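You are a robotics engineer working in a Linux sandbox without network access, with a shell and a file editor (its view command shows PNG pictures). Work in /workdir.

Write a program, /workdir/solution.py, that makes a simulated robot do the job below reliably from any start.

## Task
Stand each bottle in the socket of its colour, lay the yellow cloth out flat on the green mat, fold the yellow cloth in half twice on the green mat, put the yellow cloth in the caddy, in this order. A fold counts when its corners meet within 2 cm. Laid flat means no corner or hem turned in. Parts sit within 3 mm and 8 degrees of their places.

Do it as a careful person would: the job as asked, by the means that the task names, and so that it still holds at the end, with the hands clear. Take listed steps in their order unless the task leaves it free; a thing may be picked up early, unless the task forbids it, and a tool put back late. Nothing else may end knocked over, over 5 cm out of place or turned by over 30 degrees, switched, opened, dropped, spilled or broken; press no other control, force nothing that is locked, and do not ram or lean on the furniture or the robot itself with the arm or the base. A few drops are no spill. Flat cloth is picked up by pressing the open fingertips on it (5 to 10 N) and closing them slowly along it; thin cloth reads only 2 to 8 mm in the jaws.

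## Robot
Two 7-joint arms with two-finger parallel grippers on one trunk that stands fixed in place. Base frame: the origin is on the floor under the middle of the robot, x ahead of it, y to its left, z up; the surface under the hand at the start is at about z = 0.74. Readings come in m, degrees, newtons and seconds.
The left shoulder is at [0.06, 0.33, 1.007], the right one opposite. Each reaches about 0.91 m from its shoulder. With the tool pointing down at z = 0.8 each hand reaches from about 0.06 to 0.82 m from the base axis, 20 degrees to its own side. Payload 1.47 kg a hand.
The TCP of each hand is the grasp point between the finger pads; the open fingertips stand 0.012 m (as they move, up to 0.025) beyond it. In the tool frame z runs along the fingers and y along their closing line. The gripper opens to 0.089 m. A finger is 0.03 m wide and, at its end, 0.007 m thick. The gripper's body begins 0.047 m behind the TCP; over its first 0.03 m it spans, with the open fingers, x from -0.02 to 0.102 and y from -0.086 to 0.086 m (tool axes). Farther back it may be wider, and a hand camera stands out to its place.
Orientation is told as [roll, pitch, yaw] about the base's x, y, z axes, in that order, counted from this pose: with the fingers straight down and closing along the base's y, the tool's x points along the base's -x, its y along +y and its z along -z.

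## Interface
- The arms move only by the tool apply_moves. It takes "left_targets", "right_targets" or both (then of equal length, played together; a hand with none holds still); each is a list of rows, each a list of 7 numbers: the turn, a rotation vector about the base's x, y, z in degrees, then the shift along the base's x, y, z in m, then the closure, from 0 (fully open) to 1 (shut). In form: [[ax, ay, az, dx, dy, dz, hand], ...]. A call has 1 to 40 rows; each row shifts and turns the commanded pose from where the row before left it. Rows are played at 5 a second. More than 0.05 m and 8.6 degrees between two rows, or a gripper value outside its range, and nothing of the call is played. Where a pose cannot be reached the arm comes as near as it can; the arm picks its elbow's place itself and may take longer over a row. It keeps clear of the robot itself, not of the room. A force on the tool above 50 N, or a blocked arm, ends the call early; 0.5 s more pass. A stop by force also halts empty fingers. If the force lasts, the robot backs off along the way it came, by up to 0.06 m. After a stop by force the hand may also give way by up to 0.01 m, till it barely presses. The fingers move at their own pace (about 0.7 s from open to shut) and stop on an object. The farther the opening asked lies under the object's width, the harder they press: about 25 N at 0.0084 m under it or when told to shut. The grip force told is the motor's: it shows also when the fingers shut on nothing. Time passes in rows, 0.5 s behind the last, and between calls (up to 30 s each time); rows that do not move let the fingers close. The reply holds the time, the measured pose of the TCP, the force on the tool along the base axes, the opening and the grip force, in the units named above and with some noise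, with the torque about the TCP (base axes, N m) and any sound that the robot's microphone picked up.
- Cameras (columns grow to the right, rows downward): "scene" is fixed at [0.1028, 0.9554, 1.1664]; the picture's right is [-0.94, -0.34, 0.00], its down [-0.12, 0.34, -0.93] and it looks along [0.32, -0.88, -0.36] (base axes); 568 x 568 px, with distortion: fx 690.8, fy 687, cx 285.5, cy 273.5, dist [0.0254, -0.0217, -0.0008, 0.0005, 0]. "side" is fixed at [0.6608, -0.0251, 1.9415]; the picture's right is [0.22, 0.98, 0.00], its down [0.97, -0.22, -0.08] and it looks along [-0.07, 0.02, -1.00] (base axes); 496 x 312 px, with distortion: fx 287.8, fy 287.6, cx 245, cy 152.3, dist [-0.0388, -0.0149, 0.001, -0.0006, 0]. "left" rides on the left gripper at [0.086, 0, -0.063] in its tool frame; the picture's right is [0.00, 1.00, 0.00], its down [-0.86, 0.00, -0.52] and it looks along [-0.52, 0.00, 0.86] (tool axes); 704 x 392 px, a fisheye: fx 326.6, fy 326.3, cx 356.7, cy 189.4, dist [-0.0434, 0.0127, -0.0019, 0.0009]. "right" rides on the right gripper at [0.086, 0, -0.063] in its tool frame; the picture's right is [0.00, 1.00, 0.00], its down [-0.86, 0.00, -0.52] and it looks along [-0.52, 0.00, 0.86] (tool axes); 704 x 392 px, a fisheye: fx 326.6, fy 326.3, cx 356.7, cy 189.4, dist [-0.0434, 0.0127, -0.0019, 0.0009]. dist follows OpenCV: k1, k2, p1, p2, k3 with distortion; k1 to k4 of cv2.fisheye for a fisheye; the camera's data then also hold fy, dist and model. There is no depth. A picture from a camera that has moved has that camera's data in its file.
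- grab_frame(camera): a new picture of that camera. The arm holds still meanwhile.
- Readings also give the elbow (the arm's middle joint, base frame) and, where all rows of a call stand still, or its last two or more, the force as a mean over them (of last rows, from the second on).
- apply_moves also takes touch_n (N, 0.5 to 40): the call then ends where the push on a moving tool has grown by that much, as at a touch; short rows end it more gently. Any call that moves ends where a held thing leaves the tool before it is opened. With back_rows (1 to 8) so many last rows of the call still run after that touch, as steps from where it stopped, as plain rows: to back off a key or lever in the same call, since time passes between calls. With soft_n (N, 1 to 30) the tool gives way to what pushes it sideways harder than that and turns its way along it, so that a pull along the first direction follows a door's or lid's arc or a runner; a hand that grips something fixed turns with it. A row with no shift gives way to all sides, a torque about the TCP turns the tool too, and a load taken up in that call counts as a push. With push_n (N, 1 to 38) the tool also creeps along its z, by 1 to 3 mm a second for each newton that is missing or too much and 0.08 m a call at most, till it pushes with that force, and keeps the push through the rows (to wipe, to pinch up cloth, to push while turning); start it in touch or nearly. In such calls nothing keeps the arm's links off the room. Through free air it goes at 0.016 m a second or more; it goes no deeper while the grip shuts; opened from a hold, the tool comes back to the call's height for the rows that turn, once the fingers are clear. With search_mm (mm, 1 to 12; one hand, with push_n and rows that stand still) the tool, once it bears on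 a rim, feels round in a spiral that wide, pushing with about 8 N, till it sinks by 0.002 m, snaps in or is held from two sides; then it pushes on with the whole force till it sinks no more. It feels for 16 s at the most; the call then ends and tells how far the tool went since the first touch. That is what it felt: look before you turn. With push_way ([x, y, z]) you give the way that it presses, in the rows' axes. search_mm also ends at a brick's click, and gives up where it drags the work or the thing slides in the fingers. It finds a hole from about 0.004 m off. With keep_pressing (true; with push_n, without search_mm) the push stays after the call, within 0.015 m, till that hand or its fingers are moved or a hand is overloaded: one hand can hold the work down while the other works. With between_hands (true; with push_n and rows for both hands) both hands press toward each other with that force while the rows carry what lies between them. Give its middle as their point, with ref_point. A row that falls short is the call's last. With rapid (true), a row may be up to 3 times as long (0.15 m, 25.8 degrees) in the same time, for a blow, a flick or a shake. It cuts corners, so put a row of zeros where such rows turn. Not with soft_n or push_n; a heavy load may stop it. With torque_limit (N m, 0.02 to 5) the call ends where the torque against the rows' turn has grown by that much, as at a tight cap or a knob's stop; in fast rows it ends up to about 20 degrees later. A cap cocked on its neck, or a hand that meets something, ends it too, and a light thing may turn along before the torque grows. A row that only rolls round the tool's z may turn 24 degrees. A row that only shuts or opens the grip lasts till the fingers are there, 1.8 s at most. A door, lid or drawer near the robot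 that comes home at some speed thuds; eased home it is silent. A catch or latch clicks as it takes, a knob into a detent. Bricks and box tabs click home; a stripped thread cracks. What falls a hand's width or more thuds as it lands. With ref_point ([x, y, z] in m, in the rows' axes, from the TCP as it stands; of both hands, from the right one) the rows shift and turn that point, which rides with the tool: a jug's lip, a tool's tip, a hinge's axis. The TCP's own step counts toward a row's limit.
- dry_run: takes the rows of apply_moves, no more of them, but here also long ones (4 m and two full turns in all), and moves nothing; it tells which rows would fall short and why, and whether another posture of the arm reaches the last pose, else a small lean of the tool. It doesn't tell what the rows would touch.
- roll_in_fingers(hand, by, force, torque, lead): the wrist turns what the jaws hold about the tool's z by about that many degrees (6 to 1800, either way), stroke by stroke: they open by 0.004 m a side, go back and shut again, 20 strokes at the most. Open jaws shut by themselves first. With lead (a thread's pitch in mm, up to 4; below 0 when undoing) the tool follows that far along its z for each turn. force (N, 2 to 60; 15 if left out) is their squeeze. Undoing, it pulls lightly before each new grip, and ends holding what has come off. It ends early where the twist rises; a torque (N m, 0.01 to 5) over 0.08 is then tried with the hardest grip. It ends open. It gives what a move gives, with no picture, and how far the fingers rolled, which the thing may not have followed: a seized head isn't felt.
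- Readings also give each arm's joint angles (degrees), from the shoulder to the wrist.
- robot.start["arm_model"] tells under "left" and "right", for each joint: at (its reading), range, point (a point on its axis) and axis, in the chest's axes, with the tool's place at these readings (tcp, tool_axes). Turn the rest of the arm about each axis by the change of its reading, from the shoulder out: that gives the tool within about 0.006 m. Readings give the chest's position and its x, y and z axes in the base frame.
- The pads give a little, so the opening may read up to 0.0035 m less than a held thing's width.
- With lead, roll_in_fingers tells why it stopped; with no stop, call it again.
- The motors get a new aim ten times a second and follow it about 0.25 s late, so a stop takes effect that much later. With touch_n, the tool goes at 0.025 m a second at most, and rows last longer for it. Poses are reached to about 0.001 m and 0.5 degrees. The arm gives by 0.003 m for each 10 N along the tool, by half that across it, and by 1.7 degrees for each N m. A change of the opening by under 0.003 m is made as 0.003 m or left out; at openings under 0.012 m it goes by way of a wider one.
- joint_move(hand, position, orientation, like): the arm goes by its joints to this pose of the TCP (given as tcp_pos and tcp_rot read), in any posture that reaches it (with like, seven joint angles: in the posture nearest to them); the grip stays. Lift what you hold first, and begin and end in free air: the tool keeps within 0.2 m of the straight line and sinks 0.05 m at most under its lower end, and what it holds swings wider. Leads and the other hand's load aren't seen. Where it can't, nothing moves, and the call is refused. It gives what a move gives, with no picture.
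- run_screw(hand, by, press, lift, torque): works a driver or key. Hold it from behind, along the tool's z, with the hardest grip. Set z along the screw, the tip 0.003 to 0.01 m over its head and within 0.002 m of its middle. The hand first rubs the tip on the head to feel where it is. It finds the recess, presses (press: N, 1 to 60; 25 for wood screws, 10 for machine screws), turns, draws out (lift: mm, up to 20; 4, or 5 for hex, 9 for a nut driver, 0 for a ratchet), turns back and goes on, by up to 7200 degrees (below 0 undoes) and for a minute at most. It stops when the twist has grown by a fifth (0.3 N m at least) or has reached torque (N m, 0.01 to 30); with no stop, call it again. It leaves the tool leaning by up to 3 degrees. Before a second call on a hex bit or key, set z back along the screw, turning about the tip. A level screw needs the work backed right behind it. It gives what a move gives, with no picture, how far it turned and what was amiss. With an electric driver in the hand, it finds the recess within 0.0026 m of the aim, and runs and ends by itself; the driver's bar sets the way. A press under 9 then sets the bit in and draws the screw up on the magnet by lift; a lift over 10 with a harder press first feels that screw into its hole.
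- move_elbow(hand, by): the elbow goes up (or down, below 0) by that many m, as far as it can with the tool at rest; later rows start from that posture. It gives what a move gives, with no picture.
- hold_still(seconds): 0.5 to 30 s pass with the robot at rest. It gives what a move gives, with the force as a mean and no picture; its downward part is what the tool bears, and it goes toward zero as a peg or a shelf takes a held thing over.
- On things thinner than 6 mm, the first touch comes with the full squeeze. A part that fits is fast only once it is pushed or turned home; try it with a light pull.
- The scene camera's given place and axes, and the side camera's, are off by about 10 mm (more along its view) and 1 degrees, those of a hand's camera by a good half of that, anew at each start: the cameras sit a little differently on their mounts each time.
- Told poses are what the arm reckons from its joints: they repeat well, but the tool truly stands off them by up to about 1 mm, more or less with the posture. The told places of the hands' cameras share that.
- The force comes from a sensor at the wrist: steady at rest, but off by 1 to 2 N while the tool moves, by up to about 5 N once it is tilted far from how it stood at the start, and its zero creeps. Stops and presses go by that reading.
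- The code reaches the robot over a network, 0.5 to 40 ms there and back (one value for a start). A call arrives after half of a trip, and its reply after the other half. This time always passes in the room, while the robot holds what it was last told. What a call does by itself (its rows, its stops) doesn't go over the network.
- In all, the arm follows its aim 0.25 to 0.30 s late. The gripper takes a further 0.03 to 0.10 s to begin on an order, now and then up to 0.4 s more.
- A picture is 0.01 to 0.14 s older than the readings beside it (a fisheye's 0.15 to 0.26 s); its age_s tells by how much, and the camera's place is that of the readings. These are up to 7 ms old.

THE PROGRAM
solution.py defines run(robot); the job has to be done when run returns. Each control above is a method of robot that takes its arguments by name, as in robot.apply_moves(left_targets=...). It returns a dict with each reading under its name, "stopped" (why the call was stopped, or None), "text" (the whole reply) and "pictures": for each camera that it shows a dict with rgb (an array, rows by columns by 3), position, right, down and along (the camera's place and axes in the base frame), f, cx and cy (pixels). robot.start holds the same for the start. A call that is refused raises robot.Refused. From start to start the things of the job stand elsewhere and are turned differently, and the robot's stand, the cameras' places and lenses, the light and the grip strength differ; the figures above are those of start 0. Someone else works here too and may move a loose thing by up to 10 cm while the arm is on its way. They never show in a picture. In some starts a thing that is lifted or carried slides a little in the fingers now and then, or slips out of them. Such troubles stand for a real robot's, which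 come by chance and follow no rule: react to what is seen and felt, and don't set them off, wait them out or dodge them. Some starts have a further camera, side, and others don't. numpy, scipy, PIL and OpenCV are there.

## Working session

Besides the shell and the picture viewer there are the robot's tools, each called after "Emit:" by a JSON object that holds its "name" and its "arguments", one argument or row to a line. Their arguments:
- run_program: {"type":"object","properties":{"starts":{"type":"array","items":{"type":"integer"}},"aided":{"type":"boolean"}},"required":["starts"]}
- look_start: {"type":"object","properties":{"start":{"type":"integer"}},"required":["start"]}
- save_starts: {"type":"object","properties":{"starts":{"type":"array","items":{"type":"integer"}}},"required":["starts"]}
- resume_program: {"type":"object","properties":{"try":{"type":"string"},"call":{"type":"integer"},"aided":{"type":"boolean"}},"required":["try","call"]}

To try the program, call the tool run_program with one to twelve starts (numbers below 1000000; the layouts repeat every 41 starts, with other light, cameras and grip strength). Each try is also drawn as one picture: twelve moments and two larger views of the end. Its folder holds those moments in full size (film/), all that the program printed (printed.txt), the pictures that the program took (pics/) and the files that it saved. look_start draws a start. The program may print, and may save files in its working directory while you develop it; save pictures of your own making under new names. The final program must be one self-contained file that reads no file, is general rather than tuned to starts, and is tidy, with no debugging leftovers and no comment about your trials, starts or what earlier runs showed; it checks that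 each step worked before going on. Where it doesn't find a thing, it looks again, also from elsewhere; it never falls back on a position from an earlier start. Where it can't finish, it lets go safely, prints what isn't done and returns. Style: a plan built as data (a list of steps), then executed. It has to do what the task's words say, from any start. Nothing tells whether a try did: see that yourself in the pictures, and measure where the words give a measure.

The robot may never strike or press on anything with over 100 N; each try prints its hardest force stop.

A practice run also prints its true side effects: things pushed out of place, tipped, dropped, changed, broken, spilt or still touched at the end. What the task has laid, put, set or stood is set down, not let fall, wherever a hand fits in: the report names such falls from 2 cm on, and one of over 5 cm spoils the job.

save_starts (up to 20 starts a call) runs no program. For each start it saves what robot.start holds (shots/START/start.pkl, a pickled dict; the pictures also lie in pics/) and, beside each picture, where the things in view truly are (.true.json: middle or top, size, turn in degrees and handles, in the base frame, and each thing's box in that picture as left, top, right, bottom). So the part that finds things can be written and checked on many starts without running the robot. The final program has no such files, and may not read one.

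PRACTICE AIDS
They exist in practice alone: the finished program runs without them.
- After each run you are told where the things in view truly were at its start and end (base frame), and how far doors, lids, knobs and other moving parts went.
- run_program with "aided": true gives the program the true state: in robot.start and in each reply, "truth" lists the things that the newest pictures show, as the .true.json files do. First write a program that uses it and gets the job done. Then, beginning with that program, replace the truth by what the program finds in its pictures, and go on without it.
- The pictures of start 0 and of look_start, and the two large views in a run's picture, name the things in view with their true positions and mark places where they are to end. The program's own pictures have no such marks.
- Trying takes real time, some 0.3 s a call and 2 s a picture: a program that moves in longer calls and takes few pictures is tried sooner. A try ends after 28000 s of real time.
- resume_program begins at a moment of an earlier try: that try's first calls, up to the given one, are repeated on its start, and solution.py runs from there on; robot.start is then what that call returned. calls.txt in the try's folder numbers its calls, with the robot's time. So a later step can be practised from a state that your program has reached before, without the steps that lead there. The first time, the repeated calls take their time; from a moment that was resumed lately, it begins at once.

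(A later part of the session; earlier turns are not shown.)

```bash
cd /workdir/dev; cat src/60_fold.py src/70_plan.py src/30_job.py
```

```text
# ---------------------------------------------------------------- folding the cloth

# The ways of the fingertips that pull two hanging halves over the front edge onto the mat: x from it, height, lean.
FIRST_LAY = ((-0.05, 0.16, 0), (-0.05, 0.06, 0), (0.01, 0.04, 20), (0.07, 0.025, 35), (0.195, 0.016, 40))
SECOND_PINCHES = ((0.073, 0.0), (0.07, 0.003), (0.07, -0.003))     # the opening and the shift along the strip, try by try


def midline(cloth):
    """The middles of the right and the left side of the cloth's box."""
    box = cloth.box()
    middles = (box + np.roll(box, 1, axis=0)) / 2
    right = np.argmin(middles[:, 1])
    return middles[right], middles[right - 2]


def leave_fold(job, hands, gap, back):
    """Opens with the lower finger staying where it is, and draws the fingers out from the fold."""
    arms, ways = job.arms, {}
    job.folded = True
    for hand in hands:
        pose = arms.pose(hand)
        rising = pose.axes[:, 1] * np.sign(pose.axes[2, 1])
        ways[hand] = pose.shifted(rising * gap / 2, gap=gap)
    arms.play({h: [[0, 0, 0, *(p.tip - arms.pose(h).tip) / 2, gap]] * 2 for h, p in ways.items()})
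    arms.go({h: [reachable(h, p.shifted(vec(*-back * unit(p.lean), rise))) for rise in (0.005, 0.08)]
             for h, p in ways.items()}, step=0.03)


def fold_first(job):
    """Lifts the cloth by both ends of its midline and pulls the two halves onto the mat together."""
    arms, near, points = job.arms, job.mat[0][0], obstacles(job)
    right, left = midline(job.cloth)
    way = unit(left - right)
    pinch(job, {"left": pinch_pose("left", left - 0.025 * way, bearing(way), 0.05, points),
                "right": pinch_pose("right", right + 0.025 * way, bearing(way) - 180, 0.05, points)})
    span = norm(arms.pose("left").tip[:2] - arms.pose("right").tip[:2]) - 0.002
    yaws = {h: 90.0 * SIDE[h] for h in HANDS}
    carry(job, [between_hands(yaws, *(left + right) / 2, span, 0.16)], step=0.025)
    job.aim = vec(near + 0.12, lane(job))
    carry(job, [between_hands(yaws, near + x, lane(job), span, height, lean=lean) for x, height, lean in FIRST_LAY], step=0.025)
    leave_fold(job, HANDS, 0.024, 0.035)


def turn_strip(job):
    """Presses the open hand on the folded strip and turns it lengthwise, with its open side to the left."""
    box = job.cloth.box()
    along = max(box - np.roll(box, 1, axis=0), key=norm)
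    swing = 1.35 * ((bearing(along) + 45) % 180 - 45)
    job.aim = vec(job.mat[0][0] + 0.17, job.mat[1][1] - 0.225)
    start, end = Pose(at(box.mean(axis=0)), 180 + swing / 2, gap=OPEN), Pose(at(job.aim), 180 - swing / 2, gap=OPEN)
    job.rest("right")
    press(job, {"left": start}, 4, [{"left": end}])
    job.arms.follow({"left": [start, *between(start, end, rows_needed(start, end, 0.006, 4.5))]}, push_n=4, push_way=[0, 0, -1])


def closing(gap):
    return (*np.arange(gap, 0.011, -0.004), 0.0)


def pinch_layers(job, paths, thinnest, thickest, onward):
    """Closes the hands along the cloth. Smooths the ruck out again unless the left hand's is as thick as all layers."""
    arms, pushing = job.arms, dict(push_n=7.5, push_way=[0, 0, -1])
    press(job, {h: path[0] for h, path in paths.items()}, 7.5, onward)
    arms.follow(paths, **pushing)
    if not (thinnest < arms.gap("left") < thickest and all(arms.holds(h) for h in paths)):
        arms.follow({h: path[::-1] + [replace(path[0], gap=path[0].gap + 0.004 * k) for k in range(1, 5)]
                     for h, path in paths.items()}, **pushing)
        raise Trouble("the fingers did not get all layers")


def strip_grips(job):
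    """The hands' poses at both ends of the strip's short midline and how far each leans outward, or None."""
    (right, left), (gap, shift) = midline(job.cloth), SECOND_PINCHES[job.pinches % len(SECOND_PINCHES)]
    way, points = unit(left - right), obstacles(job)
    spots = {"left": left - 0.027 * way + shift * across(way), "right": right + 0.022 * way + shift * across(way)}
    for lean in range(8, 27, 2):
        rolls = {"left": 4, "right": lean}
        poses = {h: Pose(at(spots[h], 0.015 * np.sin(np.radians(rolls[h]))), bearing(way) - 90 + 270 * SIDE[h],
                         -SIDE[h] * rolls[h] * way, gap) for h in HANDS}
        if (all(slack(h, p) > 0.002 and yaw_fits(h, p) and clearance(p, points) > 0.004 for h, p in poses.items())
                and clearance(poses["left"], gripper_points(poses["right"])) > 0.009):
            return poses, rolls
    return None


def lies_lengthwise(job):
    right, left = midline(job.cloth)
    return folded_once(job) and norm(left - right) < 0.75 * CLOTH and abs(bearing(left - right) - 90) < 30 and bool(strip_grips(job))


def fold_second(job):
    """Lifts the strip by both ends of its short midline and pulls the two halves onto the mat together."""
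    (poses, rolls), near = strip_grips(job), job.mat[0][0]
    (x, y), span = (poses["left"].tip + poses["right"].tip)[:2] / 2, norm((poses["left"].tip - poses["right"].tip)[:2]) - 0.002
    stations = [{h: Pose.of(at((near + ahead, y + SIDE[h] * span / 2), height + poses[h].tip[2] - TABLE),
                            Rotation.from_euler("zxy", (270 * SIDE[h], -SIDE[h] * rolls[h], lean), degrees=True), 270 * SIDE[h])
                 for h in HANDS} for ahead, height, lean in ((x - near, 0.17, 0), *FIRST_LAY)]
    job.pinches += 1
    pinch_layers(job, {h: [replace(p, gap=gap) for gap in closing(p.gap)] for h, p in poses.items()}, 0.003, 0.0095, stations)
    job.aim = vec(near + 0.12, y)
    carry(job, stations, step=0.025)
    leave_fold(job, HANDS, 0.028, 0.035)


def folded_once(job):
    return on_mat(job) and job.cloth.fits(CLOTH / 2, CLOTH, 0.012, np.array([0.012, 0.012, 0.018, 0.018]), 0.012)


def folded_twice(job):
    return on_mat(job) and job.cloth.fits(CLOTH / 2, CLOTH / 2, 0.012, 0.016, 0.014)


# ---------------------------------------------------------------- into the caddy

# The way that lays the hanging cloth along the tray's diagonal: how far from its middle to the free corner, height, lean.
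TRAY_LAY = ((-0.115, 0.26, 0), (-0.115, 0.19, 0), (-0.075, 0.16, 5), (0.015, 0.07, 20), (0.082, 0.022, 25))
BITE = 0.05                                 # the opening that gathers the corners


def stow(job):
    """Takes the cloth by its four corners, and lays it down in the tray from the bottles toward the free corner."""
    job.look_at_caddy("left")
    box, way = job.cloth.box(), turned(unit(sum(FREE_WALLS)), job.caddy[2])
    k = np.argmax(box @ (-1, 1))
    out = unit(box[k] - box[k - 2])
    inner = box[k] + out * (((job.cloth.outline - box[k]) @ out).max() + 0.007 - BITE)
    path = [Pose(at(inner + gap / 2 * out, 0.0035), bearing(out) % 360 + 90, -out * min(0.4 / max(gap, 0.001), 20), gap)
            for gap in closing(BITE)]
    yaw = min(wrap(bearing(way) + vec(90, 270), 180), key=lambda yaw: abs(yaw - 180))
    entry, *stations = [{"left": Pose(at(job.caddy[:2] + along * way, height), yaw, -lean * way)}
                        for along, height, lean in ((0.06, 0.27, 0), *TRAY_LAY)]
    lifted = [{"left": Pose(at(inner - back * out, height), path[0].yaw)} for back, height in ((0.01, 0.05), (0.11, 0.2), (0.13, 0.27))]
    job.rest("right")
    pinch_layers(job, {"left": path}, 0.0028, 0.02, [*lifted, entry, *stations])
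    carry(job, [*lifted, entry], step=0.02)
    job.aim = job.caddy[:2]
    carry(job, stations[:1], step=0.02, rest=6)
    carry(job, stations[1:], step=0.02)
    leave_fold(job, ["left"], 0.028, 0.03)


def stowed(job):
    inside = abs(turned(job.cloth.outline - job.caddy[:2], -job.caddy[2])) < TRAY + 0.004
    return inside.all() and job.cloth.fits(CLOTH / 2, CLOTH / 2, 0.014, 0.018, 0.018)


# ---------------------------------------------------------------- the plan

@dataclass(frozen=True)
class Step:
    name: str
    do: Callable                            # one try at it
    done: Callable                          # whether it has worked, by what was last seen
    tries: int


PLAN = (
    Step("stand each bottle in its socket", stand_bottle, bottles_stand, 20),
    Step("make room for the cloth", make_room, has_room, 5),
    Step("lay the cloth out flat", flatten, lies_flat, 20),
    Step("fold the cloth in half", fold_first, folded_once, 6),
    Step("turn the folded strip", turn_strip, lies_lengthwise, 10),
    Step("fold the cloth in half again", fold_second, folded_twice, 6),
    Step("put the caddy back in its place", put_caddy_back, caddy_is_back, 5),
    Step("put the cloth in the caddy", stow, stowed, 4),
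)


def let_go_safely(job, failures):
    """Sets down what the hands hold and takes them up."""
    arms = job.arms
    last = next((h for h in HANDS if arms.holds(h)), "left")
    for hand in (OTHER[last], last):
        pose = arms.pose(hand)
        with suppress(*failures):
            if hand == last and arms.holds(hand):
                if arms.gap(hand) > 0.018:
                    arms.go({hand: replace(pose, tip=at(pose.tip, RIM))}, step=0.005, touch_n=4)
                elif pose.tip[2] > TABLE + 0.04:
                    job.rest(OTHER[hand])
                    drape(job, hand)
        with suppress(*failures):
            if arms.asked_gap[hand] == 0:
                arms.set_gap([hand], min(arms.gap(hand) + 0.02, OPEN), rest=1)
            job.rise(hand)


def look_over(job, failures):
    """Looks for what is not known, and at the cloth once the bottles stand. Tells whether all was found."""
    for _ in range(4):
        try:
            if len(job.bottles) < len(BOTTLES):
                survey(job)
            if bottles_stand(job):
                job.look_at_cloth()
            return True
        except failures as trouble:
            print(f"Looking again: {trouble}")
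            let_go_safely(job, failures)
    return False


def next_step(job, index):
    """Goes on past the steps that have worked, or back to one whose result is gone."""
    if not bottles_stand(job):
        return 0
    while index < len(PLAN) and PLAN[index].done(job):
        index += 1
    while 0 < index < len(PLAN) and not PLAN[index - 1].done(job):
        index -= 1
    return index


def run(robot):
    job, failures = Job(robot), (Trouble, robot.Refused)
    index, tries = 0, Counter()
    while look_over(job, failures):
        index = next_step(job, index)
        if index == len(PLAN) or tries[index] == PLAN[index].tries:
            break
        tries[index] += 1
        try:
            PLAN[index].do(job)
        except failures as trouble:
            print(f"Trouble at '{PLAN[index].name}': {trouble}")
            let_go_safely(job, failures)
    for step in PLAN[index:]:
        print(f"Not done: {step.name}")


# ---------------------------------------------------------------- the job

OWN_SIDE = {"left": (0.0, 0.6), "right": (-0.3, 0.15)}     # the y's at which a hand clears the resting one
OUTLOOKS = ((0.0, 0.0), (-0.06, -0.06), (0.05, 0.05))       # where to look from next, when a look has not done


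def above(hand, pose, height=HOVER):
    return reachable(hand, replace(pose, tip=at(pose.tip, height)))


class Job:
    """What is known of the table, and the hands that work on it."""

    def __init__(self, robot):
        self.arms = Arms(robot)
        self.mat = None
        self.caddy = None
        self.home = None                    # where the caddy stood before it was slid aside
        self.bottles = {}
        self.cloth = None
        self.aim = None                     # where the cloth is to be looked for
        self.surveys = 0
        self.spreads = []                   # the cloth's area before each spreading
        self.laid_by = []                   # where the hands let go of it after the last one
        self.touch_ups = 0                  # how often it has been smoothed since
        self.folded = False                 # whether it has been laid down folded
        self.pinches = 0                    # how often the strip has been pinched for the second fold
        self.fold_way = None                # toward the corner where the two folds meet
        self.relaid = 0                     # how often it has been laid down anew since the second fold

    def rest_pose(self, hand):
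        tip = vec(0.36, 0.46, 0.98) if hand == "left" else vec(0.27, -0.32, 1.0)
        return Pose(tip, 180.0 * SIDE[hand], vec(0, 0), OPEN)

    def rise(self, *hands, height=0.2):
        poses = {h: self.arms.pose(h) for h in hands}
        low = {h: above(h, p, height) for h, p in poses.items() if p.tip[2] < TABLE + height - 0.005}
        if low:
            self.arms.travel(low)

    def rest(self, hand):
        if norm(self.arms.pose(hand).tip - self.rest_pose(hand).tip) > 0.02:
            self.rise(hand)
            self.arms.travel({hand: self.rest_pose(hand)})

    def look_from(self, hand, xy, height=0.2, yaw=180.0):
        self.rest(OTHER[hand])
        self.rise(hand)
        pose = self.arms.viewpoint(hand, xy, height, yaw * SIDE[hand])
        pose.tip[1] = np.clip(pose.tip[1], *OWN_SIDE[hand])
        self.arms.travel({hand: reachable(hand, pose)}, rest=2)
        return self.arms.look(hand)

    def look_with_both(self, xy, apart, gap):
        self.rise(*HANDS)
        self.arms.travel({h: self.arms.viewpoint(h, xy + vec(0, SIDE[h] * apart / 2), 0.32, 180.0 * SIDE[h], gap=gap)
                          for h in HANDS}, rest=2)
        return [self.arms.look(h) for h in HANDS]

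    def look_at_caddy(self, hand):
        """Looks where the caddy is by now and which bottles stand in their sockets."""
        self.bottles = {}
        views = [self.look_from(hand, in_caddy(self.caddy, (0.04, -0.04)), yaw=yaw) for yaw in (150, 220)]
        caddy, edges = fit_caddy(views, self.caddy)
        if edges < 120:
            raise Trouble("the caddy is not where it was")
        places = {bottle: fit_bottle(views, bottle, in_caddy(caddy, bottle.socket)) for bottle in BOTTLES}
        self.caddy, self.bottles = caddy, {bottle: xy for bottle, (xy, share) in places.items() if share > 0.35}

    def look_at_cloth(self):
        """Looks at the cloth from both hands, again and from elsewhere until all of it shows."""
        xy, self.cloth = self.mat[0] + (0.2, MAT[1] - 0.2) if self.aim is None else self.aim, None
        for aside in (*OUTLOOKS, (0.0, -0.25), (0.0, 0.0)):
            cloth = Cloth(self.look_with_both(np.clip(xy + aside, (0.34, -0.05), (0.6, 0.4)), 0.34, 0.014), self.mat)
            if cloth.found:
                self.cloth = cloth
                self.aim = xy = cloth.middle
                if cloth.whole:
                    break
        if not self.cloth:
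            raise Trouble("the cloth is not to be seen")


def survey(job):
    """Finds the mat, the caddy and the bottles, and sets the hands' cameras right by the caddy's rings."""
    aside = vec(*OUTLOOKS[job.surveys % len(OUTLOOKS)])
    job.surveys += 1
    job.bottles = {}
    views = job.look_with_both(vec(0.52, 0.05) + aside, 0.4, OPEN)
    guesses = [caddy for caddy in (job.caddy, spot_caddy(views)) if caddy is not None]
    job.caddy = None
    if not guesses:
        raise Trouble("the caddy is not to be seen")
    caddy, _ = max((fit_caddy(views, guess) for guess in guesses), key=lambda fit: fit[1])
    middle = in_caddy(caddy, (0.04, -0.04)) + aside / 2
    for hand in HANDS[::-1]:
        for yaw, outward in ((250, 0.06), (160, 0.0), (70, 0.0)):
            views.append(job.look_from(hand, middle + vec(0, outward * SIDE[hand]), yaw=yaw))
    caddy, edges = fit_caddy(views, caddy, list(job.arms.mount.values()))
    job.mat = find_mat(views[:2])
    if edges < 600 or job.mat is None:
        job.arms.mount = {hand: np.zeros(6) for hand in HANDS}
        raise Trouble("the caddy or the mat is not to be seen")
    job.caddy = caddy
    job.bottles = find_bottles(views[2:], caddy[:2], 0.3)
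    if len(job.bottles) < len(BOTTLES):
        raise Trouble("a bottle is not to be seen")
```

```bash
cd /workdir/dev; cat src/25_cloth.py src/50_spread.py src/45_room.py
```

```text
# ---------------------------------------------------------------- seeing the mat and the cloth

CLOTH = 0.31                                # the length of the cloth's hems
MAT = vec(0.54, 0.75)


def largest(mask):
    labels, count = ndimage.label(mask)
    return labels == 1 + np.argmax(np.bincount(labels.ravel(), minlength=2)[1:]) if count else mask


def find_mat(views):
    """The mat's near right and far left corners, by its near and left edges, or None."""
    grid = Grid((0.1, -0.5), (1.0, 0.7), 0.003)
    seen = np.zeros(grid.shape, bool)
    for view in views:
        red, yellow = view.tones()
        pixels = view.project(at(grid.xy))
        seen |= (sample(np.hypot(red, yellow) < 0.09, pixels) > 0.5) & view.inside(pixels)
    xy = grid.xy[largest(ndimage.binary_opening(seen, iterations=3))]
    if len(xy) * grid.cell ** 2 < 0.08:
        return None
    near_right = vec(np.percentile(xy[:, 0], 0.5) - 0.002, np.percentile(xy[:, 1], 99.5) + 0.002 - MAT[1])
    return near_right, near_right + MAT


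def fit_line(points):
    """A point on the best line through these points, its direction from first to last, and the largest miss."""
    middle = points.mean(axis=0)
    way = np.linalg.svd(points - middle, full_matrices=False)[2][0]
    way = way * np.sign(way @ (points[-1] - points[0]) or 1)
    return middle, way, float(abs((points - middle) @ across(way)).max())


def crossing(first, second):
    (a, u, _), (b, v, _) = first, second
    return a + u * ((b - a) @ across(v)) / (u @ across(v) or 1e-9)


@dataclass
class Corner:
    """A point of the cloth's outline that may be one of its own corners."""
    place: np.ndarray
    inward: np.ndarray
    angle: float
    index: int                              # along the outline
    promise: float


class Cloth:
    """The cloth's footprint: the spots that the nearest view shows yellow, where the others roughly agree."""
    STEP = 0.002

    def __init__(self, views, mat, height=0.002):
        self.grid = grid = Grid((0.1, -0.35), (0.95, 0.8), 0.0015)
        on_mat = ((grid.xy > mat[0] + 0.008) & (grid.xy < mat[1] - 0.008)).all(axis=-1)
        nearest, mask, agreed = np.full(grid.shape, 9.0), np.zeros(grid.shape, bool), np.ones(grid.shape, bool)
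        for view in views:
            pixels = view.project(at(grid.xy, height))
            red, yellow, light = (sample(image, pixels) for image in (*view.tones(), view.val))
            own = (yellow > 0.40) | ndimage.binary_erosion(on_mat & (red > 0.18) & (yellow > 0.08))
            own &= (red > 0.02) & (red < 0.34 + 0.17 * yellow) & (light > 0.1)
            distance = np.where(view.clear(pixels), norm(grid.xy - view.place[:2]), 9.0)
            mask = np.where(distance < nearest, own, mask)
            agreed &= ndimage.binary_dilation(own | (distance > 0.5), iterations=4)
            nearest = np.minimum(nearest, distance)
        unseen = nearest > 1
        self.mask = ndimage.binary_fill_holes(largest(ndimage.binary_opening(mask & agreed)))
        self.area = self.mask.sum() * grid.cell ** 2
        self.found = self.area > 0.06 * CLOTH ** 2
        if self.found:
            self.whole = not (ndimage.binary_dilation(self.mask, iterations=2) & unseen).any()
            self.middle = grid.xy[self.mask].mean(axis=0)
            self.outline = self.trace()
            back, ahead = (unit(np.roll(self.outline, k, axis=0) - self.outline) for k in (10, -10))
            self.angles = np.degrees(np.arctan2((across(ahead) * back).sum(axis=1), (ahead * back).sum(axis=1))) % 360

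    def trace(self):
        """The outline in even steps, counterclockwise."""
        contour = max(cv2.findContours(np.uint8(self.mask), cv2.RETR_EXTERNAL, cv2.CHAIN_APPROX_NONE)[0], key=len)
        points = self.grid.low + self.grid.cell * contour[:, 0, ::-1]
        points = points if cv2.contourArea(np.float32(points), True) > 0 else points[::-1]
        points = ndimage.gaussian_filter1d(points, 0.8, axis=0, mode="wrap")
        points = np.vstack([points, points[:1]])
        run = np.append(0, np.cumsum(norm(np.diff(points, axis=0))))
        steps = np.arange(0, run[-1] - self.STEP / 2, self.STEP)
        return np.column_stack([np.interp(steps, run, points[:, k]) for k in (0, 1)])

    def stretch(self, index, start, end):
        """The outline between two distances from one of its points."""
        count = round(abs(end - start) / self.STEP) + 1
        return self.outline[(index + np.round(np.linspace(start, end, count) / self.STEP).astype(int)) % len(self.outline)]

    def covers(self, xy):
        return self.grid.read(self.mask, xy) > 0.5

    def corners(self):
        """The outline's sharp, outward turns, counterclockwise."""
        angle, found = self.angles, []
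        for index in np.flatnonzero((angle == ndimage.minimum_filter1d(angle, 21, mode="wrap")) & (angle < 140)):
            sides = [fit_line(self.stretch(index, 0.006 * sign, 0.04 * sign)) for sign in (1, -1)]
            opening = (bearing(sides[1][1]) - bearing(sides[0][1])) % 360
            blunt = norm(crossing(*sides) - self.outline[index]) * np.sin(np.radians(min(opening, 90) / 2))
            doubt = (max(opening - 95, 0) / 20 + max(80 - opening, 0) / 60 + min(blunt / 0.004, 2)
                     + min(max(side[2] for side in sides) / 0.004, 1))
            found.append(Corner(self.outline[index], heading(bearing(sides[0][1]) + opening / 2), opening, index, 3 - doubt))
        return found

    def hem_promise(self, first, second):
        """How much the outline from one corner on to another looks like one hem."""
        angles = np.roll(self.angles, -first.index)[:(second.index - first.index) % len(self.angles)]
        length, span = len(angles) * self.STEP, norm(second.place - first.place)
        kinks = (abs(angles[10:-10] - 175) - 15).clip(0).sum() / 10
        return 8 * min(span, CLOTH) - 30 * max(span - CLOTH - 0.015, 0) - 15 * max(length - CLOTH - 0.02, 0) - kinks / 30

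    def box(self):
        """The corners, counterclockwise, of the four straight sides that fit the outline."""
        corners = cv2.boxPoints(cv2.minAreaRect(np.float32(self.outline * 1000))).astype(float) / 1000
        corners = corners if cv2.contourArea(np.float32(corners), True) > 0 else corners[::-1]
        for reach in (0.03, 0.012):
            lines = []
            for a, b in zip(corners, np.roll(corners, -1, axis=0)):
                along, aside = (self.outline - a) @ unit(b - a), (self.outline - a) @ across(unit(b - a))
                near = np.flatnonzero((abs(along / norm(b - a) - 0.5) < 0.38) & (abs(aside) < reach))
                lines.append(fit_line(self.outline[near[np.argsort(along[near])]] if len(near) > 15 else np.array([a, b])))
            corners = np.array([crossing(lines[k - 1], lines[k]) for k in range(4)])
        return corners

    def flaw(self):
        """How far the outline is off its box at the worst."""
        box = self.box()
        rim = np.vstack([np.linspace(a, b, 100, endpoint=False) for a, b in zip(box, np.roll(box, -1, axis=0))])
        apart = norm(rim[:, None] - self.outline)
        return max(apart.min(axis=0).max(), apart.min(axis=1).max())

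    def corner_flaws(self):
        """The corners of its box, each with how far the cloth stays off it."""
        return [(corner, norm(self.outline - corner).min()) for corner in self.box()]

    def sides(self):
        """The lengths of its box's sides, the shortest first."""
        box = self.box()
        return np.sort(norm(box - np.roll(box, 1, axis=0)))

    def fits(self, width, length, under, over, flaw):
        """Whether it is a rectangle of that size, within these bounds."""
        beyond = self.sides() - (width, width, length, length)
        return self.whole and ((-under < beyond) & (beyond < over)).all() and self.flaw() < flaw


# ---------------------------------------------------------------- handling the cloth

CORNER_GAP, CORNER_DEPTH = 0.045, 0.016
HANG = 0.35                                 # fingertips that high hold a hem with the cloth clear of the table


def obstacles(job):
    """Points on the bottles and along the caddy's rim."""
    corners = caddy_corners(job.caddy)
    rim = np.vstack([np.linspace(a, b, 25) for a, b in zip(corners, np.roll(corners, -1, axis=0))])
    return np.vstack([bottle_points(job.bottles), at(rim, RIM), at(rim, RIM / 2)])


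def lane(job):
    """The y of the middle of the strip of the mat that the cloth is worked on."""
    left, right = job.mat[1][1], caddy_corners(job.caddy)[:, 1].max()
    return max(left - 0.03 - CLOTH / 2, right + 0.06 + CLOTH / 2)


def pinch_pose(hand, xy, yaw, gap, points):
    """The pose of the open fingertips on the table round xy that leans least, or None."""
    for lean in sorted(range(-36, 37, 4), key=abs):
        pose = Pose(at(xy + heading(yaw) * np.clip(lean / 15, -1, 1) * 0.008, 0.015 * abs(np.sin(np.radians(lean)))),
                    yaw, lean * heading(yaw), gap)
        if slack(hand, pose) > 0.002 and yaw_fits(hand, pose) and clearance(pose, points) > 0.004:
            return pose
    return None


def press(job, poses, force, onward=()):
    """Sets the fingertips on the cloth with that force, the elbows placed for the stations that follow."""
    arms = job.arms
    if None in poses.values():
        raise Trouble("the hands can't get at the cloth")
    arms.travel({h: above(h, p) for h, p in poses.items()})
    for hand, pose in poses.items():
        arms.tuck(hand, [pose, *(station[hand] for station in onward)])
    arms.go({h: [p.shifted(0.05 * UP), p.shifted(0.014 * UP)] for h, p in poses.items()})
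    arms.go({h: p.shifted(0.003 * UP) for h, p in poses.items()}, step=0.004, touch_n=3)
    arms.play({h: [[0] * 6 + [p.gap]] * 3 for h, p in poses.items()}, push_n=force, push_way=[0, 0, -1])


def pinch(job, poses, onward=(), toward=np.zeros(2)):
    """Presses the open fingertips on the cloth and closes them slowly along it; the one toward that way stays put."""
    press(job, poses, 7.5, onward)
    gaps = (*np.arange(max(p.gap for p in poses.values()) - 0.004, 0.011, -0.004), 0.0)
    rows = [[0, 0, 0, *(toward * (0.002 if gap else 0.004)), 0, gap] for gap in gaps]
    job.arms.play({h: rows for h in poses}, push_n=7.5, push_way=[0, 0, -1])
    if not all(job.arms.holds(h) for h in poses):
        raise Trouble("the fingers missed the cloth")


def carry(job, stations, **options):
    """Takes the hands that hold the cloth through these stations."""
    hands = list(stations[0])
    job.arms.go({h: [reachable(h, replace(s[h], gap=0.0)) for s in stations] for h in hands}, **options)
    if job.arms.lost or not all(job.arms.holds(h) for h in hands):
        raise Trouble("the cloth slipped from the fingers")


def drape(job, hand):
    """Lifts the cloth clear with one hand and lays it down lengthwise in the lane."""
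    pose, near, y = job.arms.pose(hand), job.mat[0][0], lane(job) - 0.08 * (hand == "right")
    tips = (at(pose.tip, max(pose.tip[2] - TABLE, 0.3)), at((near + 0.06, y), 0.47), at((near + 0.09, y), 0.34),
            at((near + 0.3, y + 0.02), 0.025))
    job.aim, job.laid_by = vec(near + 0.17, y), []
    carry(job, [{hand: Pose(tip, pose.yaw)} for tip in tips], step=0.03)
    job.arms.set_gap([hand], 0.03, rest=1)


# ---------------------------------------------------------------- spreading the cloth

@dataclass
class Grasp:
    """Both hands' poses at two corners of the cloth, and their yaws once it hangs between them."""
    poses: dict
    yaws: dict
    corners: tuple
    worth: float


def corner_poses(hand, corner, turn, points):
    """Ways to pinch a corner that is then to be turned by about so much: (cost, pose, yaw at the end)."""
    for end in (90.0 * SIDE[hand], 270.0 * SIDE[hand]):
        for skew in (0, -15, 15, -30, 30):
            centre = corner.place + CORNER_DEPTH * corner.inward
            pose = pinch_pose(hand, centre, end - turn + skew, CORNER_GAP, points)
            if pose:
                yield abs(skew) / 60 + (norm(pose.lean) / 36) ** 2 + 0.3 * (abs(end) > 180), pose, end


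def plan_grasp(job, cloth):
    """The most promising two corners that the hands can pinch, or None."""
    points, corners = obstacles(job), [c for c in cloth.corners() if c.promise > -1]
    options = []
    for first, second in permutations(corners, 2):
        held = [any(norm(corner.place - xy) < 0.07 for xy in job.laid_by) for corner in (first, second)]
        worth = first.promise + second.promise + cloth.hem_promise(first, second) - 4 * all(held)
        options += [(worth, first, second, 1), (worth - 1.0, second, first, -1)]
    best = None
    for worth, right, left, face in sorted(options, key=lambda o: -o[0]):
        swing = wrap(90 - bearing(left.place - right.place))
        if abs(swing) > 115 or (best and worth < best.worth):
            continue
        ways = []
        for hand, corner in zip(HANDS, (left, right)):
            turn = swing + wrap(90 + 90 * face - bearing(corner.inward) - swing, -45 * face * SIDE[hand])
            ways.append(list(corner_poses(hand, corner, turn, points)))
        for (a, p, p_end), (b, q, q_end) in sorted(((x, y) for x in ways[0] for y in ways[1]), key=lambda w: w[0][0] + w[1][0]):
            if min(clearance(p, gripper_points(q)), clearance(q, gripper_points(p))) > 0.02:
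                value = worth - a - b - (swing / 115) ** 2
                if not best or value > best.worth:
                    best = Grasp({"left": p, "right": q}, {"left": p_end, "right": q_end}, (left, right), value)
                break
    return best


def between_hands(yaws, x, y, span, height, turn=0, roll=0, lean=0):
    """Poses for the hands that hold a hem across the table: turned outward, leaning inward and back."""
    return {h: reachable(h, Pose(at((x, y + SIDE[h] * span / 2), height), yaws[h] + SIDE[h] * turn,
                                 vec(-lean, -SIDE[h] * roll), 0.0)) for h in HANDS}


def spread(job, grasp):
    """Lifts the cloth by two corners, draws it taut, and pulls it onto the table over the front edge."""
    arms, near, y = job.arms, job.mat[0][0], lane(job)
    pinch(job, grasp.poses, [between_hands(grasp.yaws, 0.40, y, span, HANG, roll=28) for span in (0.2, 0.38)])
    hem = grasp.poses["left"].tip - grasp.poses["right"].tip
    eased = {h: arms.pose(h).shifted(-0.015 * SIDE[h] * unit(hem)) for h in HANDS}
    carry(job, [{h: p.shifted(lift * UP) for h, p in eased.items()} for lift in (0.02, 0.08)], step=0.03)
    span = np.clip(norm(hem) - 0.04, 0.19, 0.3)
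    carry(job, [between_hands(grasp.yaws, 0.40, y, span, HANG, roll=28)])
    carry(job, [between_hands(grasp.yaws, 0.40, y, 0.44, HANG, roll=28)], step=0.003, touch_n=2)
    span = norm(arms.pose("left").tip - arms.pose("right").tip) - 0.008
    y += max(span - CLOTH, 0) / 3
    depth = CLOTH + 0.042 if span < CLOTH + 0.02 else 0.8 * CLOTH
    job.aim = vec(near + depth - CLOTH / 2, y)
    stations = [(-0.05, HANG - 0.03, 0, 28, 0), (-0.05, min(depth, CLOTH) - 0.10, 0, 28, 0), (0.07, 0.11, 20, 20, 5),
                (depth - 0.10, 0.06, 40, 10, -5), (depth - 0.02, 0.03, 45, 0, -25), (depth - 0.03, 0.014, 45, 0, -30)]
    carry(job, [between_hands(grasp.yaws, near + x, y, span, *rest) for x, *rest in stations], step=0.03)
    job.laid_by = [arms.pose(h).tip[:2] for h in HANDS]
    arms.set_gap(HANDS, 0.04, rest=1)
    arms.go({h: reachable(h, arms.pose(h).shifted(0.06 * UP)) for h in HANDS}, step=0.02)


def shake_out(job, corners, depth, gap):
    """Lifts the cloth by the first of these corners that a hand gets at, else by its middle, and lays it down anew."""
    points = obstacles(job)
    spots = [(c.place + depth * c.inward, bearing(c.inward)) for c in corners]
    spots += [(job.cloth.middle, way) for way in (0, 45, 90, 135)]
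    poses = ((hand, pinch_pose(hand, xy, wrap(way + 90 + flip, 180 * SIDE[hand]), gap, points))
             for xy, way in spots for hand in HANDS for flip in (0, 180))
    hand, pose = next(((h, p) for h, p in poses if p), ("left", None))
    job.rest(OTHER[hand])
    pinch(job, {hand: pose})
    drape(job, hand)


def unfold(job):
    """Takes the top layer alone, by a narrow pinch at the loose corner, so that the folds fall open."""
    job.folded, job.spreads = False, []
    shake_out(job, sorted(job.cloth.corners(), key=lambda c: c.place[0]), 0.028, 0.03)


def draw_back(job, length):
    """Presses on the two near corners and draws the cloth toward the robot, so that the far ones trail out flat."""
    cloth, box = job.cloth, job.cloth.box()
    left, right = sorted(box[np.argsort(box[:, 0])[:2]], key=lambda corner: -corner[1])
    way = across(unit(left - right))
    poses = {h: reachable(h, Pose(at(corner + 0.035 * unit(cloth.middle - corner)), bearing(way * -1) + 90 * SIDE[h], gap=0.0))
             for h, corner in zip(HANDS, (left, right))}
    press(job, poses, 3)
    job.arms.play({h: [[0, 0, 0, *(way * length / 8), 0, 0]] * 8 for h in HANDS}, push_n=3, push_way=[0, 0, -1])


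def iron(job, corner, flaw):
    """Holds the cloth down with one fingertip while the other one, as the hand opens, strokes a corner out."""
    arms, inward, points = job.arms, unit(job.cloth.middle - corner), obstacles(job)
    stroke = min(2 * flaw + 0.028, 0.072)
    holding, yaws = corner + (stroke + 0.014) * inward, bearing(inward) + np.arange(-630, 631, 180)
    ends = ((hand, pinch_pose(hand, holding - (0.012 + stroke) / 2 * inward, yaw, 0.012 + stroke, points))
            for hand in HANDS for yaw in sorted(yaws, key=lambda y: abs(y - arms.pose(hand).yaw)))
    hand, end = next(((h, p) for h, p in ends if p), ("left", None))
    job.rest(OTHER[hand])
    job.rise(hand, height=HOVER)
    press(job, {hand: end and end.shifted(np.append(stroke / 2 * inward, 0), gap=0.012)}, 6)
    rows = [[0, 0, 0, *(-0.002 * inward), 0, gap] for gap in np.arange(0.016, end.gap + 0.001, 0.004)]
    arms.play({hand: rows}, push_n=6, push_way=[0, 0, -1])


def flatten(job):
    """Does what brings the cloth nearer to lying flat."""
    cloth, job.fold_way = job.cloth, None
    if job.folded and cloth.area < 0.7 * CLOTH ** 2:
        return unfold(job)
    if cloth.fits(CLOTH, CLOTH, 0.025, 0.02, 0.045) and job.touch_ups < 3:
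        job.touch_ups += 1
        flawed = [(corner, flaw) for corner, flaw in cloth.corner_flaws() if flaw > 0.007]
        room = min(cloth.box()[:, 0].min() - job.mat[0][0] - 0.015, 0.045)
        if room > 0.012 and job.touch_ups == 1:
            draw_back(job, room)
        else:
            for corner, flaw in flawed:
                iron(job, corner, flaw)
        return
    if cloth.area > 0.93 * CLOTH ** 2:
        job.laid_by = []
    job.touch_ups = 0
    job.spreads.append(cloth.area)
    stuck = len(job.spreads) > 3 and max(job.spreads[-3:]) < min(job.spreads[-4] + 0.03 * CLOTH ** 2, 0.93 * CLOTH ** 2)
    grasp = None if stuck else plan_grasp(job, cloth)
    if grasp:
        spread(job, grasp)
    else:
        corners = sorted(cloth.corners(), key=lambda c: -c.promise)
        job.spreads += [0.0] * 3
        shake_out(job, corners[len(job.spreads) % max(len(corners), 1):], CORNER_DEPTH, CORNER_GAP)


def on_mat(job):
    box = job.cloth.box()
    return ((box > job.mat[0] - 0.008) & (box < job.mat[1] + 0.008)).all()


def lies_flat(job):
    """The more has been tried, the less is asked of the corners' tips."""
    flaw = 0.008 + 0.001 * job.touch_ups + min(0.001 * len(job.spreads), 0.005)
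    return on_mat(job) and job.cloth.fits(CLOTH, CLOTH, 0.010, 0.014, flaw)


# ---------------------------------------------------------------- making room

FREE_WALLS = (vec(-0.107, 0.0), vec(0.0, 0.118))        # the middles of the tray's walls that no socket stands at
CADDY_WEIGHT = vec(0.06, -0.05)                         # its centre of mass with the bottles in their sockets
LANE_WIDTH = CLOTH + 0.10


def wall_grips(job, way):
    """Hands and poses astride a wall of the tray, in line with the caddy's weight, the best first."""
    local = turned(way, -job.caddy[2])
    wall = max(FREE_WALLS, key=lambda w: abs(unit(w) @ local))
    normal = unit(wall)
    in_line = CADDY_WEIGHT + local * ((wall - CADDY_WEIGHT) @ normal) / (local @ normal)
    bottles, options = bottle_points(job.bottles), []
    for along in np.linspace(-0.07, 0.07, 15):
        spot = wall + along * across(normal)
        tip = at(in_caddy(job.caddy, spot), RIM - 0.015)
        near_cloth = job.cloth.covers(tip[:2] + 0.025 * heading(np.arange(0, 360, 30))).any()
        for hand in HANDS:
            for yaw in bearing(across(normal)) + job.caddy[2] + np.arange(-720, 720, 180):
                pose = Pose(tip, yaw, gap=0.022)
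                ends = (pose, pose.shifted(np.append(way, 0)))
                if yaw_fits(hand, pose, 40) and all(slack(hand, p) > 0 for p in ends) and clearance(pose, bottles) > 0.006:
                    astray = max(abs(p.tip[1] - np.clip(p.tip[1], *OWN_SIDE[hand])) for p in ends)
                    cost = norm(spot - in_line) + astray + 0.1 * near_cloth + 1e-4 * abs(yaw - easy_yaw(hand, tip))
                    options.append((cost, hand, pose))
    return [option[1:] for option in sorted(options, key=lambda o: o[0])]


def slide_caddy(job, way):
    """Takes the caddy by its wall, slides it that far and looks where it has come to."""
    arms, grips_found = job.arms, wall_grips(job, way)
    if not grips_found:
        raise Trouble("the hands can't get at the caddy's wall")
    hand, pose = grips_found[0]
    job.rest(OTHER[hand])
    job.rise(hand, height=HOVER)
    end = pose.shifted(np.append(way, 0))
    arms.tuck(hand, [above(hand, pose), pose, end])
    arms.go({hand: [above(hand, pose), pose.shifted(0.03 * UP)]})
    if arms.meets(hand, pose, 4):
        raise Trouble("the hand met something at the caddy's wall")
    arms.set_gap([hand], 0.0)
    job.bottles = {}
    arms.go({hand: replace(end, gap=0.0)}, step=0.006, rest=1)
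    arms.set_gap([hand], pose.gap)
    arms.go({hand: [end.shifted(0.04 * UP), above(hand, end)]})
    job.caddy = job.caddy + np.append(way, 0)
    job.look_at_caddy(hand)


def room_wanted(job):
    """How far to the right the caddy has to go to leave the cloth a lane."""
    ys = caddy_corners(job.caddy)[:, 1]
    return min(ys.max() - (job.mat[1][1] - LANE_WIDTH), ys.min() - job.mat[0][1] + 0.003)


def make_room(job):
    job.home = job.caddy if job.home is None else job.home
    slide_caddy(job, vec(0, -room_wanted(job)))


def has_room(job):
    return room_wanted(job) < 0.012


def put_caddy_back(job):
    slide_caddy(job, (job.home - job.caddy)[:2])


def caddy_is_back(job):
    return folded_twice(job) and (job.home is None or norm((job.home - job.caddy)[:2]) < 0.015)
```

```bash
cd /workdir/dev; cat dbg.py rep.py res.py snap.py x3.py x4.py s1.py lim.py
```

```text
# ---- development logging (not part of the final program)
import time as _time, pickle as _pickle
_play, _look = Arms.play, Arms.look
_T0 = _time.time()
def _log_play(self, rows, **options):
    t = _time.time(); guess = {}
    for h, r in rows.items():
        q = self.angles(h); tcp, ax = self.chain[h].solve(q)[:2]
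        for row in r:
            tcp = tcp + row[3:6]; ax = Rotation.from_rotvec(row[:3], degrees=True).as_matrix() @ ax; q = self.chain[h].track(q, tcp, ax)
        guess[h] = self.chain[h].solve(q)[3][1][1:].round(2)
    try:
        _play(self, rows, **options)
    finally:
        L = self.reply
        x = [l[:100] for l in L['text'].split('\n') if not any(l.startswith(k) for k in ('time_s', 'left_', 'right_', 'chest', 'stops so', 'hardest press', 'left joints allow', 'right joints allow')) and 'as was asked' not in l]
        if VERBOSE or x:
            print('   . n%d t%.1f r%.0f' % (len(next(iter(rows.values()))), L['time_s'], _time.time() - t),
                  *['%s%s y%.0f l%s F%s g%.1f b%s p%s' % (h[0], self.pose(h).tip.round(4).tolist(), self.pose(h).yaw, self.pose(h).lean.round().tolist(), L[h + '_force'], L[h + '_finger_gap'] * 1000, self.chain[h].solve(self.angles(h))[3][1][1:].round(2), guess[h]) for h in rows],
                  'TOUCH' if self.touched else '', *x)
def _log_look(self, hand):
    r = self.robot.grab_frame(camera=hand)
    self.truth = r.get('truth')
    self.count = getattr(self, 'count', 0) + 1
    v = View(r['pictures'][hand], self.mount[hand]); v.truth = self.truth; v.number = self.count
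    if SAVE:
        _pickle.dump(dict(picture=r['pictures'][hand], hand=hand, mount=self.mount[hand].copy(), truth=self.truth, t=self.reply['time_s'],
                          state={k: x for k, x in self.reply.items() if k not in ('pictures', 'truth')}), open('v%03d.pkl' % self.count, 'wb'))
    return v
_tuck = Arms.tuck
def _log_tuck(self, hand, way):
    q = self.angles(hand); t = _time.time(); t0 = self.reply['time_s']
    n = _tuck(self, hand, way)
    if VERBOSE and self.reply['time_s'] != t0:
        print('   . tuck', hand, q.round().tolist(), self.angles(hand).round().tolist(), self.chain[hand].solve(self.angles(hand))[3].round(2).tolist(), 't%.1f r%.0f' % (self.reply['time_s'], _time.time() - t), self.reply['stopped'] or '')
    return n
Arms.tuck = _log_tuck
Arms.play, Arms.look = _log_play, _log_look
VERBOSE, SAVE = True, True
def true_thing(truth, name):
    if isinstance(truth, dict): truth = truth.get('things', truth)
    return next((t for t in truth or [] if t['name'] == name), None)
def spy(arms, cam='scene'):
    r = arms.robot.grab_frame(camera=cam)
    c = true_thing(r.get('truth'), 'yellow cloth')
    if c: print('   CLOTH', c['own_corners'], c['lies_open'], c['top_z'])
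    return c

import sys as _sys
class _Quiet:
    """sends everything to log.txt; only lines that start with # are printed"""
    def __init__(self): self.f = open('log.txt', 'w'); self.out = _sys.stdout; self.line = ''
    def write(self, s):
        self.f.write(s); self.f.flush(); self.line += s
        while '\n' in self.line:
            l, self.line = self.line.split('\n', 1)
            if l.startswith(('#', 'Not done')): self.out.write(l + '\n'); self.out.flush()
    def flush(self): pass
_sys.stdout = _Quiet()
np.set_printoptions(suppress=True, precision=4, linewidth=200)
def revive(robot, run):
    """a Job with the mounts and caddy of an earlier run"""
    import glob, re
    job = Job(robot)
    for f in sorted(glob.glob('/workdir/runs/%s/v*.pkl' % run))[8:]:
        d = _pickle.load(open(f, 'rb')); job.arms.mount[d['hand']][:] = d['mount']
    return job
def which(robot, runs):
    """the earlier run that this resumed one continues"""
    import os
    s = os.getcwd().split('start')[-1]
    return next(r for r in runs if r.endswith('start' + s))
# ---- reports for development
import os as _os
START=int(_os.getcwd().split('start')[-1]); VAR=START//41
NAMES={'blue':'bike wash bottle','green':'wet lube bottle','orange':'chain cleaner bottle','white':'dry lube bottle','purple':'frame polish bottle','red':'tyre sealant bottle'}
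_lac=Job.look_at_cloth; LAST=['start']
def _rep(job):
    n0=getattr(job.arms,'count',0)
    _lac(job); c=job.cloth; t=true_thing(job.arms.truth,'yellow cloth')
    o='# look %d%s %s A%.2f'%(job.arms.count,'+'*((job.arms.count-n0)//2-1),LAST[0],c.area/CLOTH**2)
    if c.area>0.9*CLOTH**2 or LAST[0][:4] in('fold','stow','put_','turn'): o+=' box %s f%d'%(' '.join('%d'%round(x*1000) for x in c.sides()),round(c.flaw()*1000))
    if t:
        k=np.array(t['own_corners']); P=[(i,j) for i in range(4) for j in range(i)]
        d=np.sort([norm(k[i]-k[j]) for i,j in P]); e=np.sort([norm((k[i]-k[j])[:2]) for i,j in P]); I=lambda v:' '.join('%d'%round(x*1000) for x in v)
        o+=' |%.2f z %s'%(t['lies_open'],I(k[:,2]-0.74))
        if LAST[0] in('fold_first','turn_strip') or (LAST[0]=='fold_second' and c.area>0.45*CLOTH**2): o+=' d %s xy %s'%(I(d[:2]),I(e[:2]))
        elif LAST[0] in('fold_second','stow','put_caddy_back','even_out'): o+=' d %s xy %s'%(I(d[-1:]),I(e[-1:]))
        elif t['lies_open']>0.9: o+=' d %s'%I(d[[0,1,4,5]])
    print(o+' t%d'%job.arms.reply['time_s'])
Job.look_at_cloth=_rep
def _named(f):
    def g(job,*a):
        LAST[0]=f.__name__; print('==',f.__name__,'call?',job.arms.reply['time_s'])
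        try: return f(job,*a)
        except Trouble as e: print('# TROUBLE',f.__name__,str(e)[:70],'t%d'%job.arms.reply['time_s']); raise
    g.__name__=f.__name__; return g
_spread=spread
def spread(job,g):
    LAST[0]='spread'; t=true_thing(job.arms.truth,'yellow cloth')
    if t:
        k=np.array(t['own_corners'])[:,:2]; LAST[0]+='(%s)'%','.join('%d'%np.argmin(norm(k-c.place))+('' if norm(k-c.place).min()<0.012 else '?') for c in g.corners)
    _spread(job,g)
unfold=_named(unfold); draw_back=_named(draw_back); iron=_named(iron); shake_out=_named(shake_out)
_survey=survey
def survey(job):
    try: _survey(job)
    except Trouble as e: print('# TROUBLE survey',e,[b.name for b in job.bottles]); raise
_fit_caddy=fit_caddy
def fit_caddy(v,*a):
    r=_fit_caddy(v,*a); print('   caddy',r,len(v)); return r
_follow=Arms.follow
def _fol(self,paths,rest=0,**o):
    _follow(self,paths,rest,**o)
    if 'push_n' in o and all(p[-1].gap==0 for p in paths.values()): print('# pinched',*['%.1f'%(1000*self.gap(h)) for h in paths],'from %.0f'%(1000*paths['left'][0].gap))
Arms.follow=_fol
def replan(): 
    global PLAN
    PLAN=tuple(replace(s,do=_named(globals()[s.do.__name__]),done=globals()[s.done.__name__]) for s in PLAN)
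_run=run
def run(robot):
    replan(); _run(robot); print('# real %.0f'%(_time.time()-_T0))
def bottles_stand(job): return True
def resumed(robot, run):
    """a Job as the run had it"""
    import glob
    job=revive(robot,run); job.arms.truth=None
    ds=[_pickle.load(open(f,'rb')) for f in sorted(glob.glob('/workdir/runs/%s/v*.pkl'%run))[:8]]
    views=[View(d['picture'],job.arms.mount[d['hand']]) for d in ds]
    job.caddy=job.home=fit_caddy(views,spot_caddy(views[:2]))[0]; job.mat=find_mat(views[:2]); job.bottles=find_bottles(views[2:],job.caddy[:2],0.3)
    job.aim=vec(job.mat[0][0]+0.13,lane(job))
    return job
def snap(job):
    r=job.arms.robot.grab_frame(camera='scene'); c=true_thing(r.get('truth'),'yellow cloth')
    if c: print('# ',(np.array(c['own_corners'])-job.arms.pose('left').tip).round(3).tolist())
RUN=int(_os.getcwd().split('/')[-1].split('_')[0]) if _os.getcwd().split('/')[-1][0].isdigit() else 0
def corners_now(job):
    r=job.arms.robot.grab_frame(camera='scene'); c=true_thing(r.get('truth'),'yellow cloth')
    return None if not c else np.array(c['own_corners'])
def snap(job,tag,hand='left'):
    k=corners_now(job); p=job.arms.pose(hand)
    if k is not None: print('# ',tag,'g%.1f'%(job.arms.gap(hand)*1000),*[','.join('%d'%round(1000*x) for x in c-p.tip) for c in k],'D%d'%(1000*norm(k[:,None]-k).max()))
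def stretch(job,force,by,inset=0.05):
    box=job.cloth.box(); a,b=min(((box[k],box[k+2]) for k in (0,1)),key=lambda p:norm(p[0]-p[1])); left,right=(a,b) if a[1]>b[1] else (b,a)
    way=unit(left-right)
    poses={h:reachable(h,Pose(at(c-SIDE[h]*inset*way),wrap(bearing(way),180*SIDE[h]+45*SIDE[h]),gap=0.0)) for h,c in zip(HANDS,(left,right))}
    press(job,poses,force)
    job.arms.play({h:[[0,0,0,*(SIDE[h]*way*by/6),0,0]]*6 for h in HANDS},push_n=force,push_way=[0,0,-1]); diag(job,'taut'); print('# ',job.arms.reply['left_force'],job.arms.reply['right_force'])
def diag(job,tag):
    k=corners_now(job); b=job.cloth.box()
    print('# ',tag,'true %.0f %.0f'%(1000*norm(k[0]-k[2]),1000*norm(k[1]-k[3])),(1000*norm(k-np.roll(k,1,axis=0))).round(),'box %.0f %.0f'%(1000*norm(b[0]-b[2]),1000*norm(b[1]-b[3])))
def run(robot):
    job=resumed(robot,'045_start%d'%START); job.aim=vec(0.43,0.3); job.look_at_cloth(); diag(job,'start')
    for F,by in ((4,0.011),):
        stretch(job,F,by); job.look_at_cloth(); diag(job,'after')
    LAST[0]='fold_first'; fold_first(job); job.look_at_cloth()
    for _ in range(4):
        f=fold_second if lies_lengthwise(job) else turn_strip; LAST[0]=f.__name__
        try: f(job)
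        except Trouble as e: print('# ',e); let_go_safely(job,(Trouble,))
        job.look_at_cloth()
        if not folded_once(job): break
def scoop_path(job,edge,inward,bite,beyond,t,yaw):
    aside=abs((job.cloth.outline-edge)@across(inward))
    edge=edge+inward*((job.cloth.outline[aside<0.02]-edge)@inward).min()
    return [Pose(at(edge+(bite-gap/2)*inward,t/2),yaw,inward*np.degrees(t/max(gap+0.007,0.017)),gap) for gap in closing(bite+beyond)]
def swing(fold, way, length, yaw, lean, floor=0.0):
    stations = []
    for angle, share in ((90, 0.0), (70, 0.33), (45, 0.7), (25, 1.0), (12, 1.0)):
        along, height = length * heading(angle) * (0.485 + 0.5 / heading(angle).sum())
        stations.append(Pose(at(fold + along * way, floor + height + 0.002), yaw, -share * lean * way))
    return [{"left": pose} for pose in (*stations, Pose(at(fold + length * way, floor + 0.011), yaw, -lean * way))]
def fold_c(job,bite,off):
    right,left=midline(job.cloth); way=unit(left-right); right,left=right+off*across(way),left+off*across(way)
    middle,length=(left+right)/2,norm(left-right)/2-bite; yaw=bearing(way)+90
    st=swing(middle,-way,length,yaw,20)[-3:0:-1]+swing(middle,way,length,yaw,45)
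    path=scoop_path(job,right,way,bite,0.006,0.002,yaw); job.rest('right'); arms=job.arms
    press(job,{'left':path[0]},10,st); arms.follow({'left':path},push_n=10,push_way=[0,0,-1]); arms.look('left')
    job.aim=(middle+left)/2
    carry(job,st[:5],step=0.015); snap(job,'up'); arms.look('left'); carry(job,st[5:],step=0.015); snap(job,'down'); arms.look('left')
    leave_fold(job,['left'],0.024,0.045)
def run(robot):
    job=resumed(robot,'045_start%d'%START); job.look_at_cloth(); LAST[0]='fold_second'
    fold_c(job,*{95:(0.037,0.0),96:(0.05,0.0),97:(0.05,0.03)}.get(RUN,(0.05,0))); job.look_at_cloth()
    print('# ',(1000*(np.array(true_thing(job.arms.truth,'yellow cloth')['own_corners'])-(0,0,.74))).round().tolist())
def bottles_stand(job): return len(job.bottles)==6
def has_room(job): return True
def caddy_is_back(job): return folded_twice(job)
PLAN=tuple(replace(s,tries=n) for s,n in zip(PLAN,(12,2,9,2,4,4,2,2)))
```

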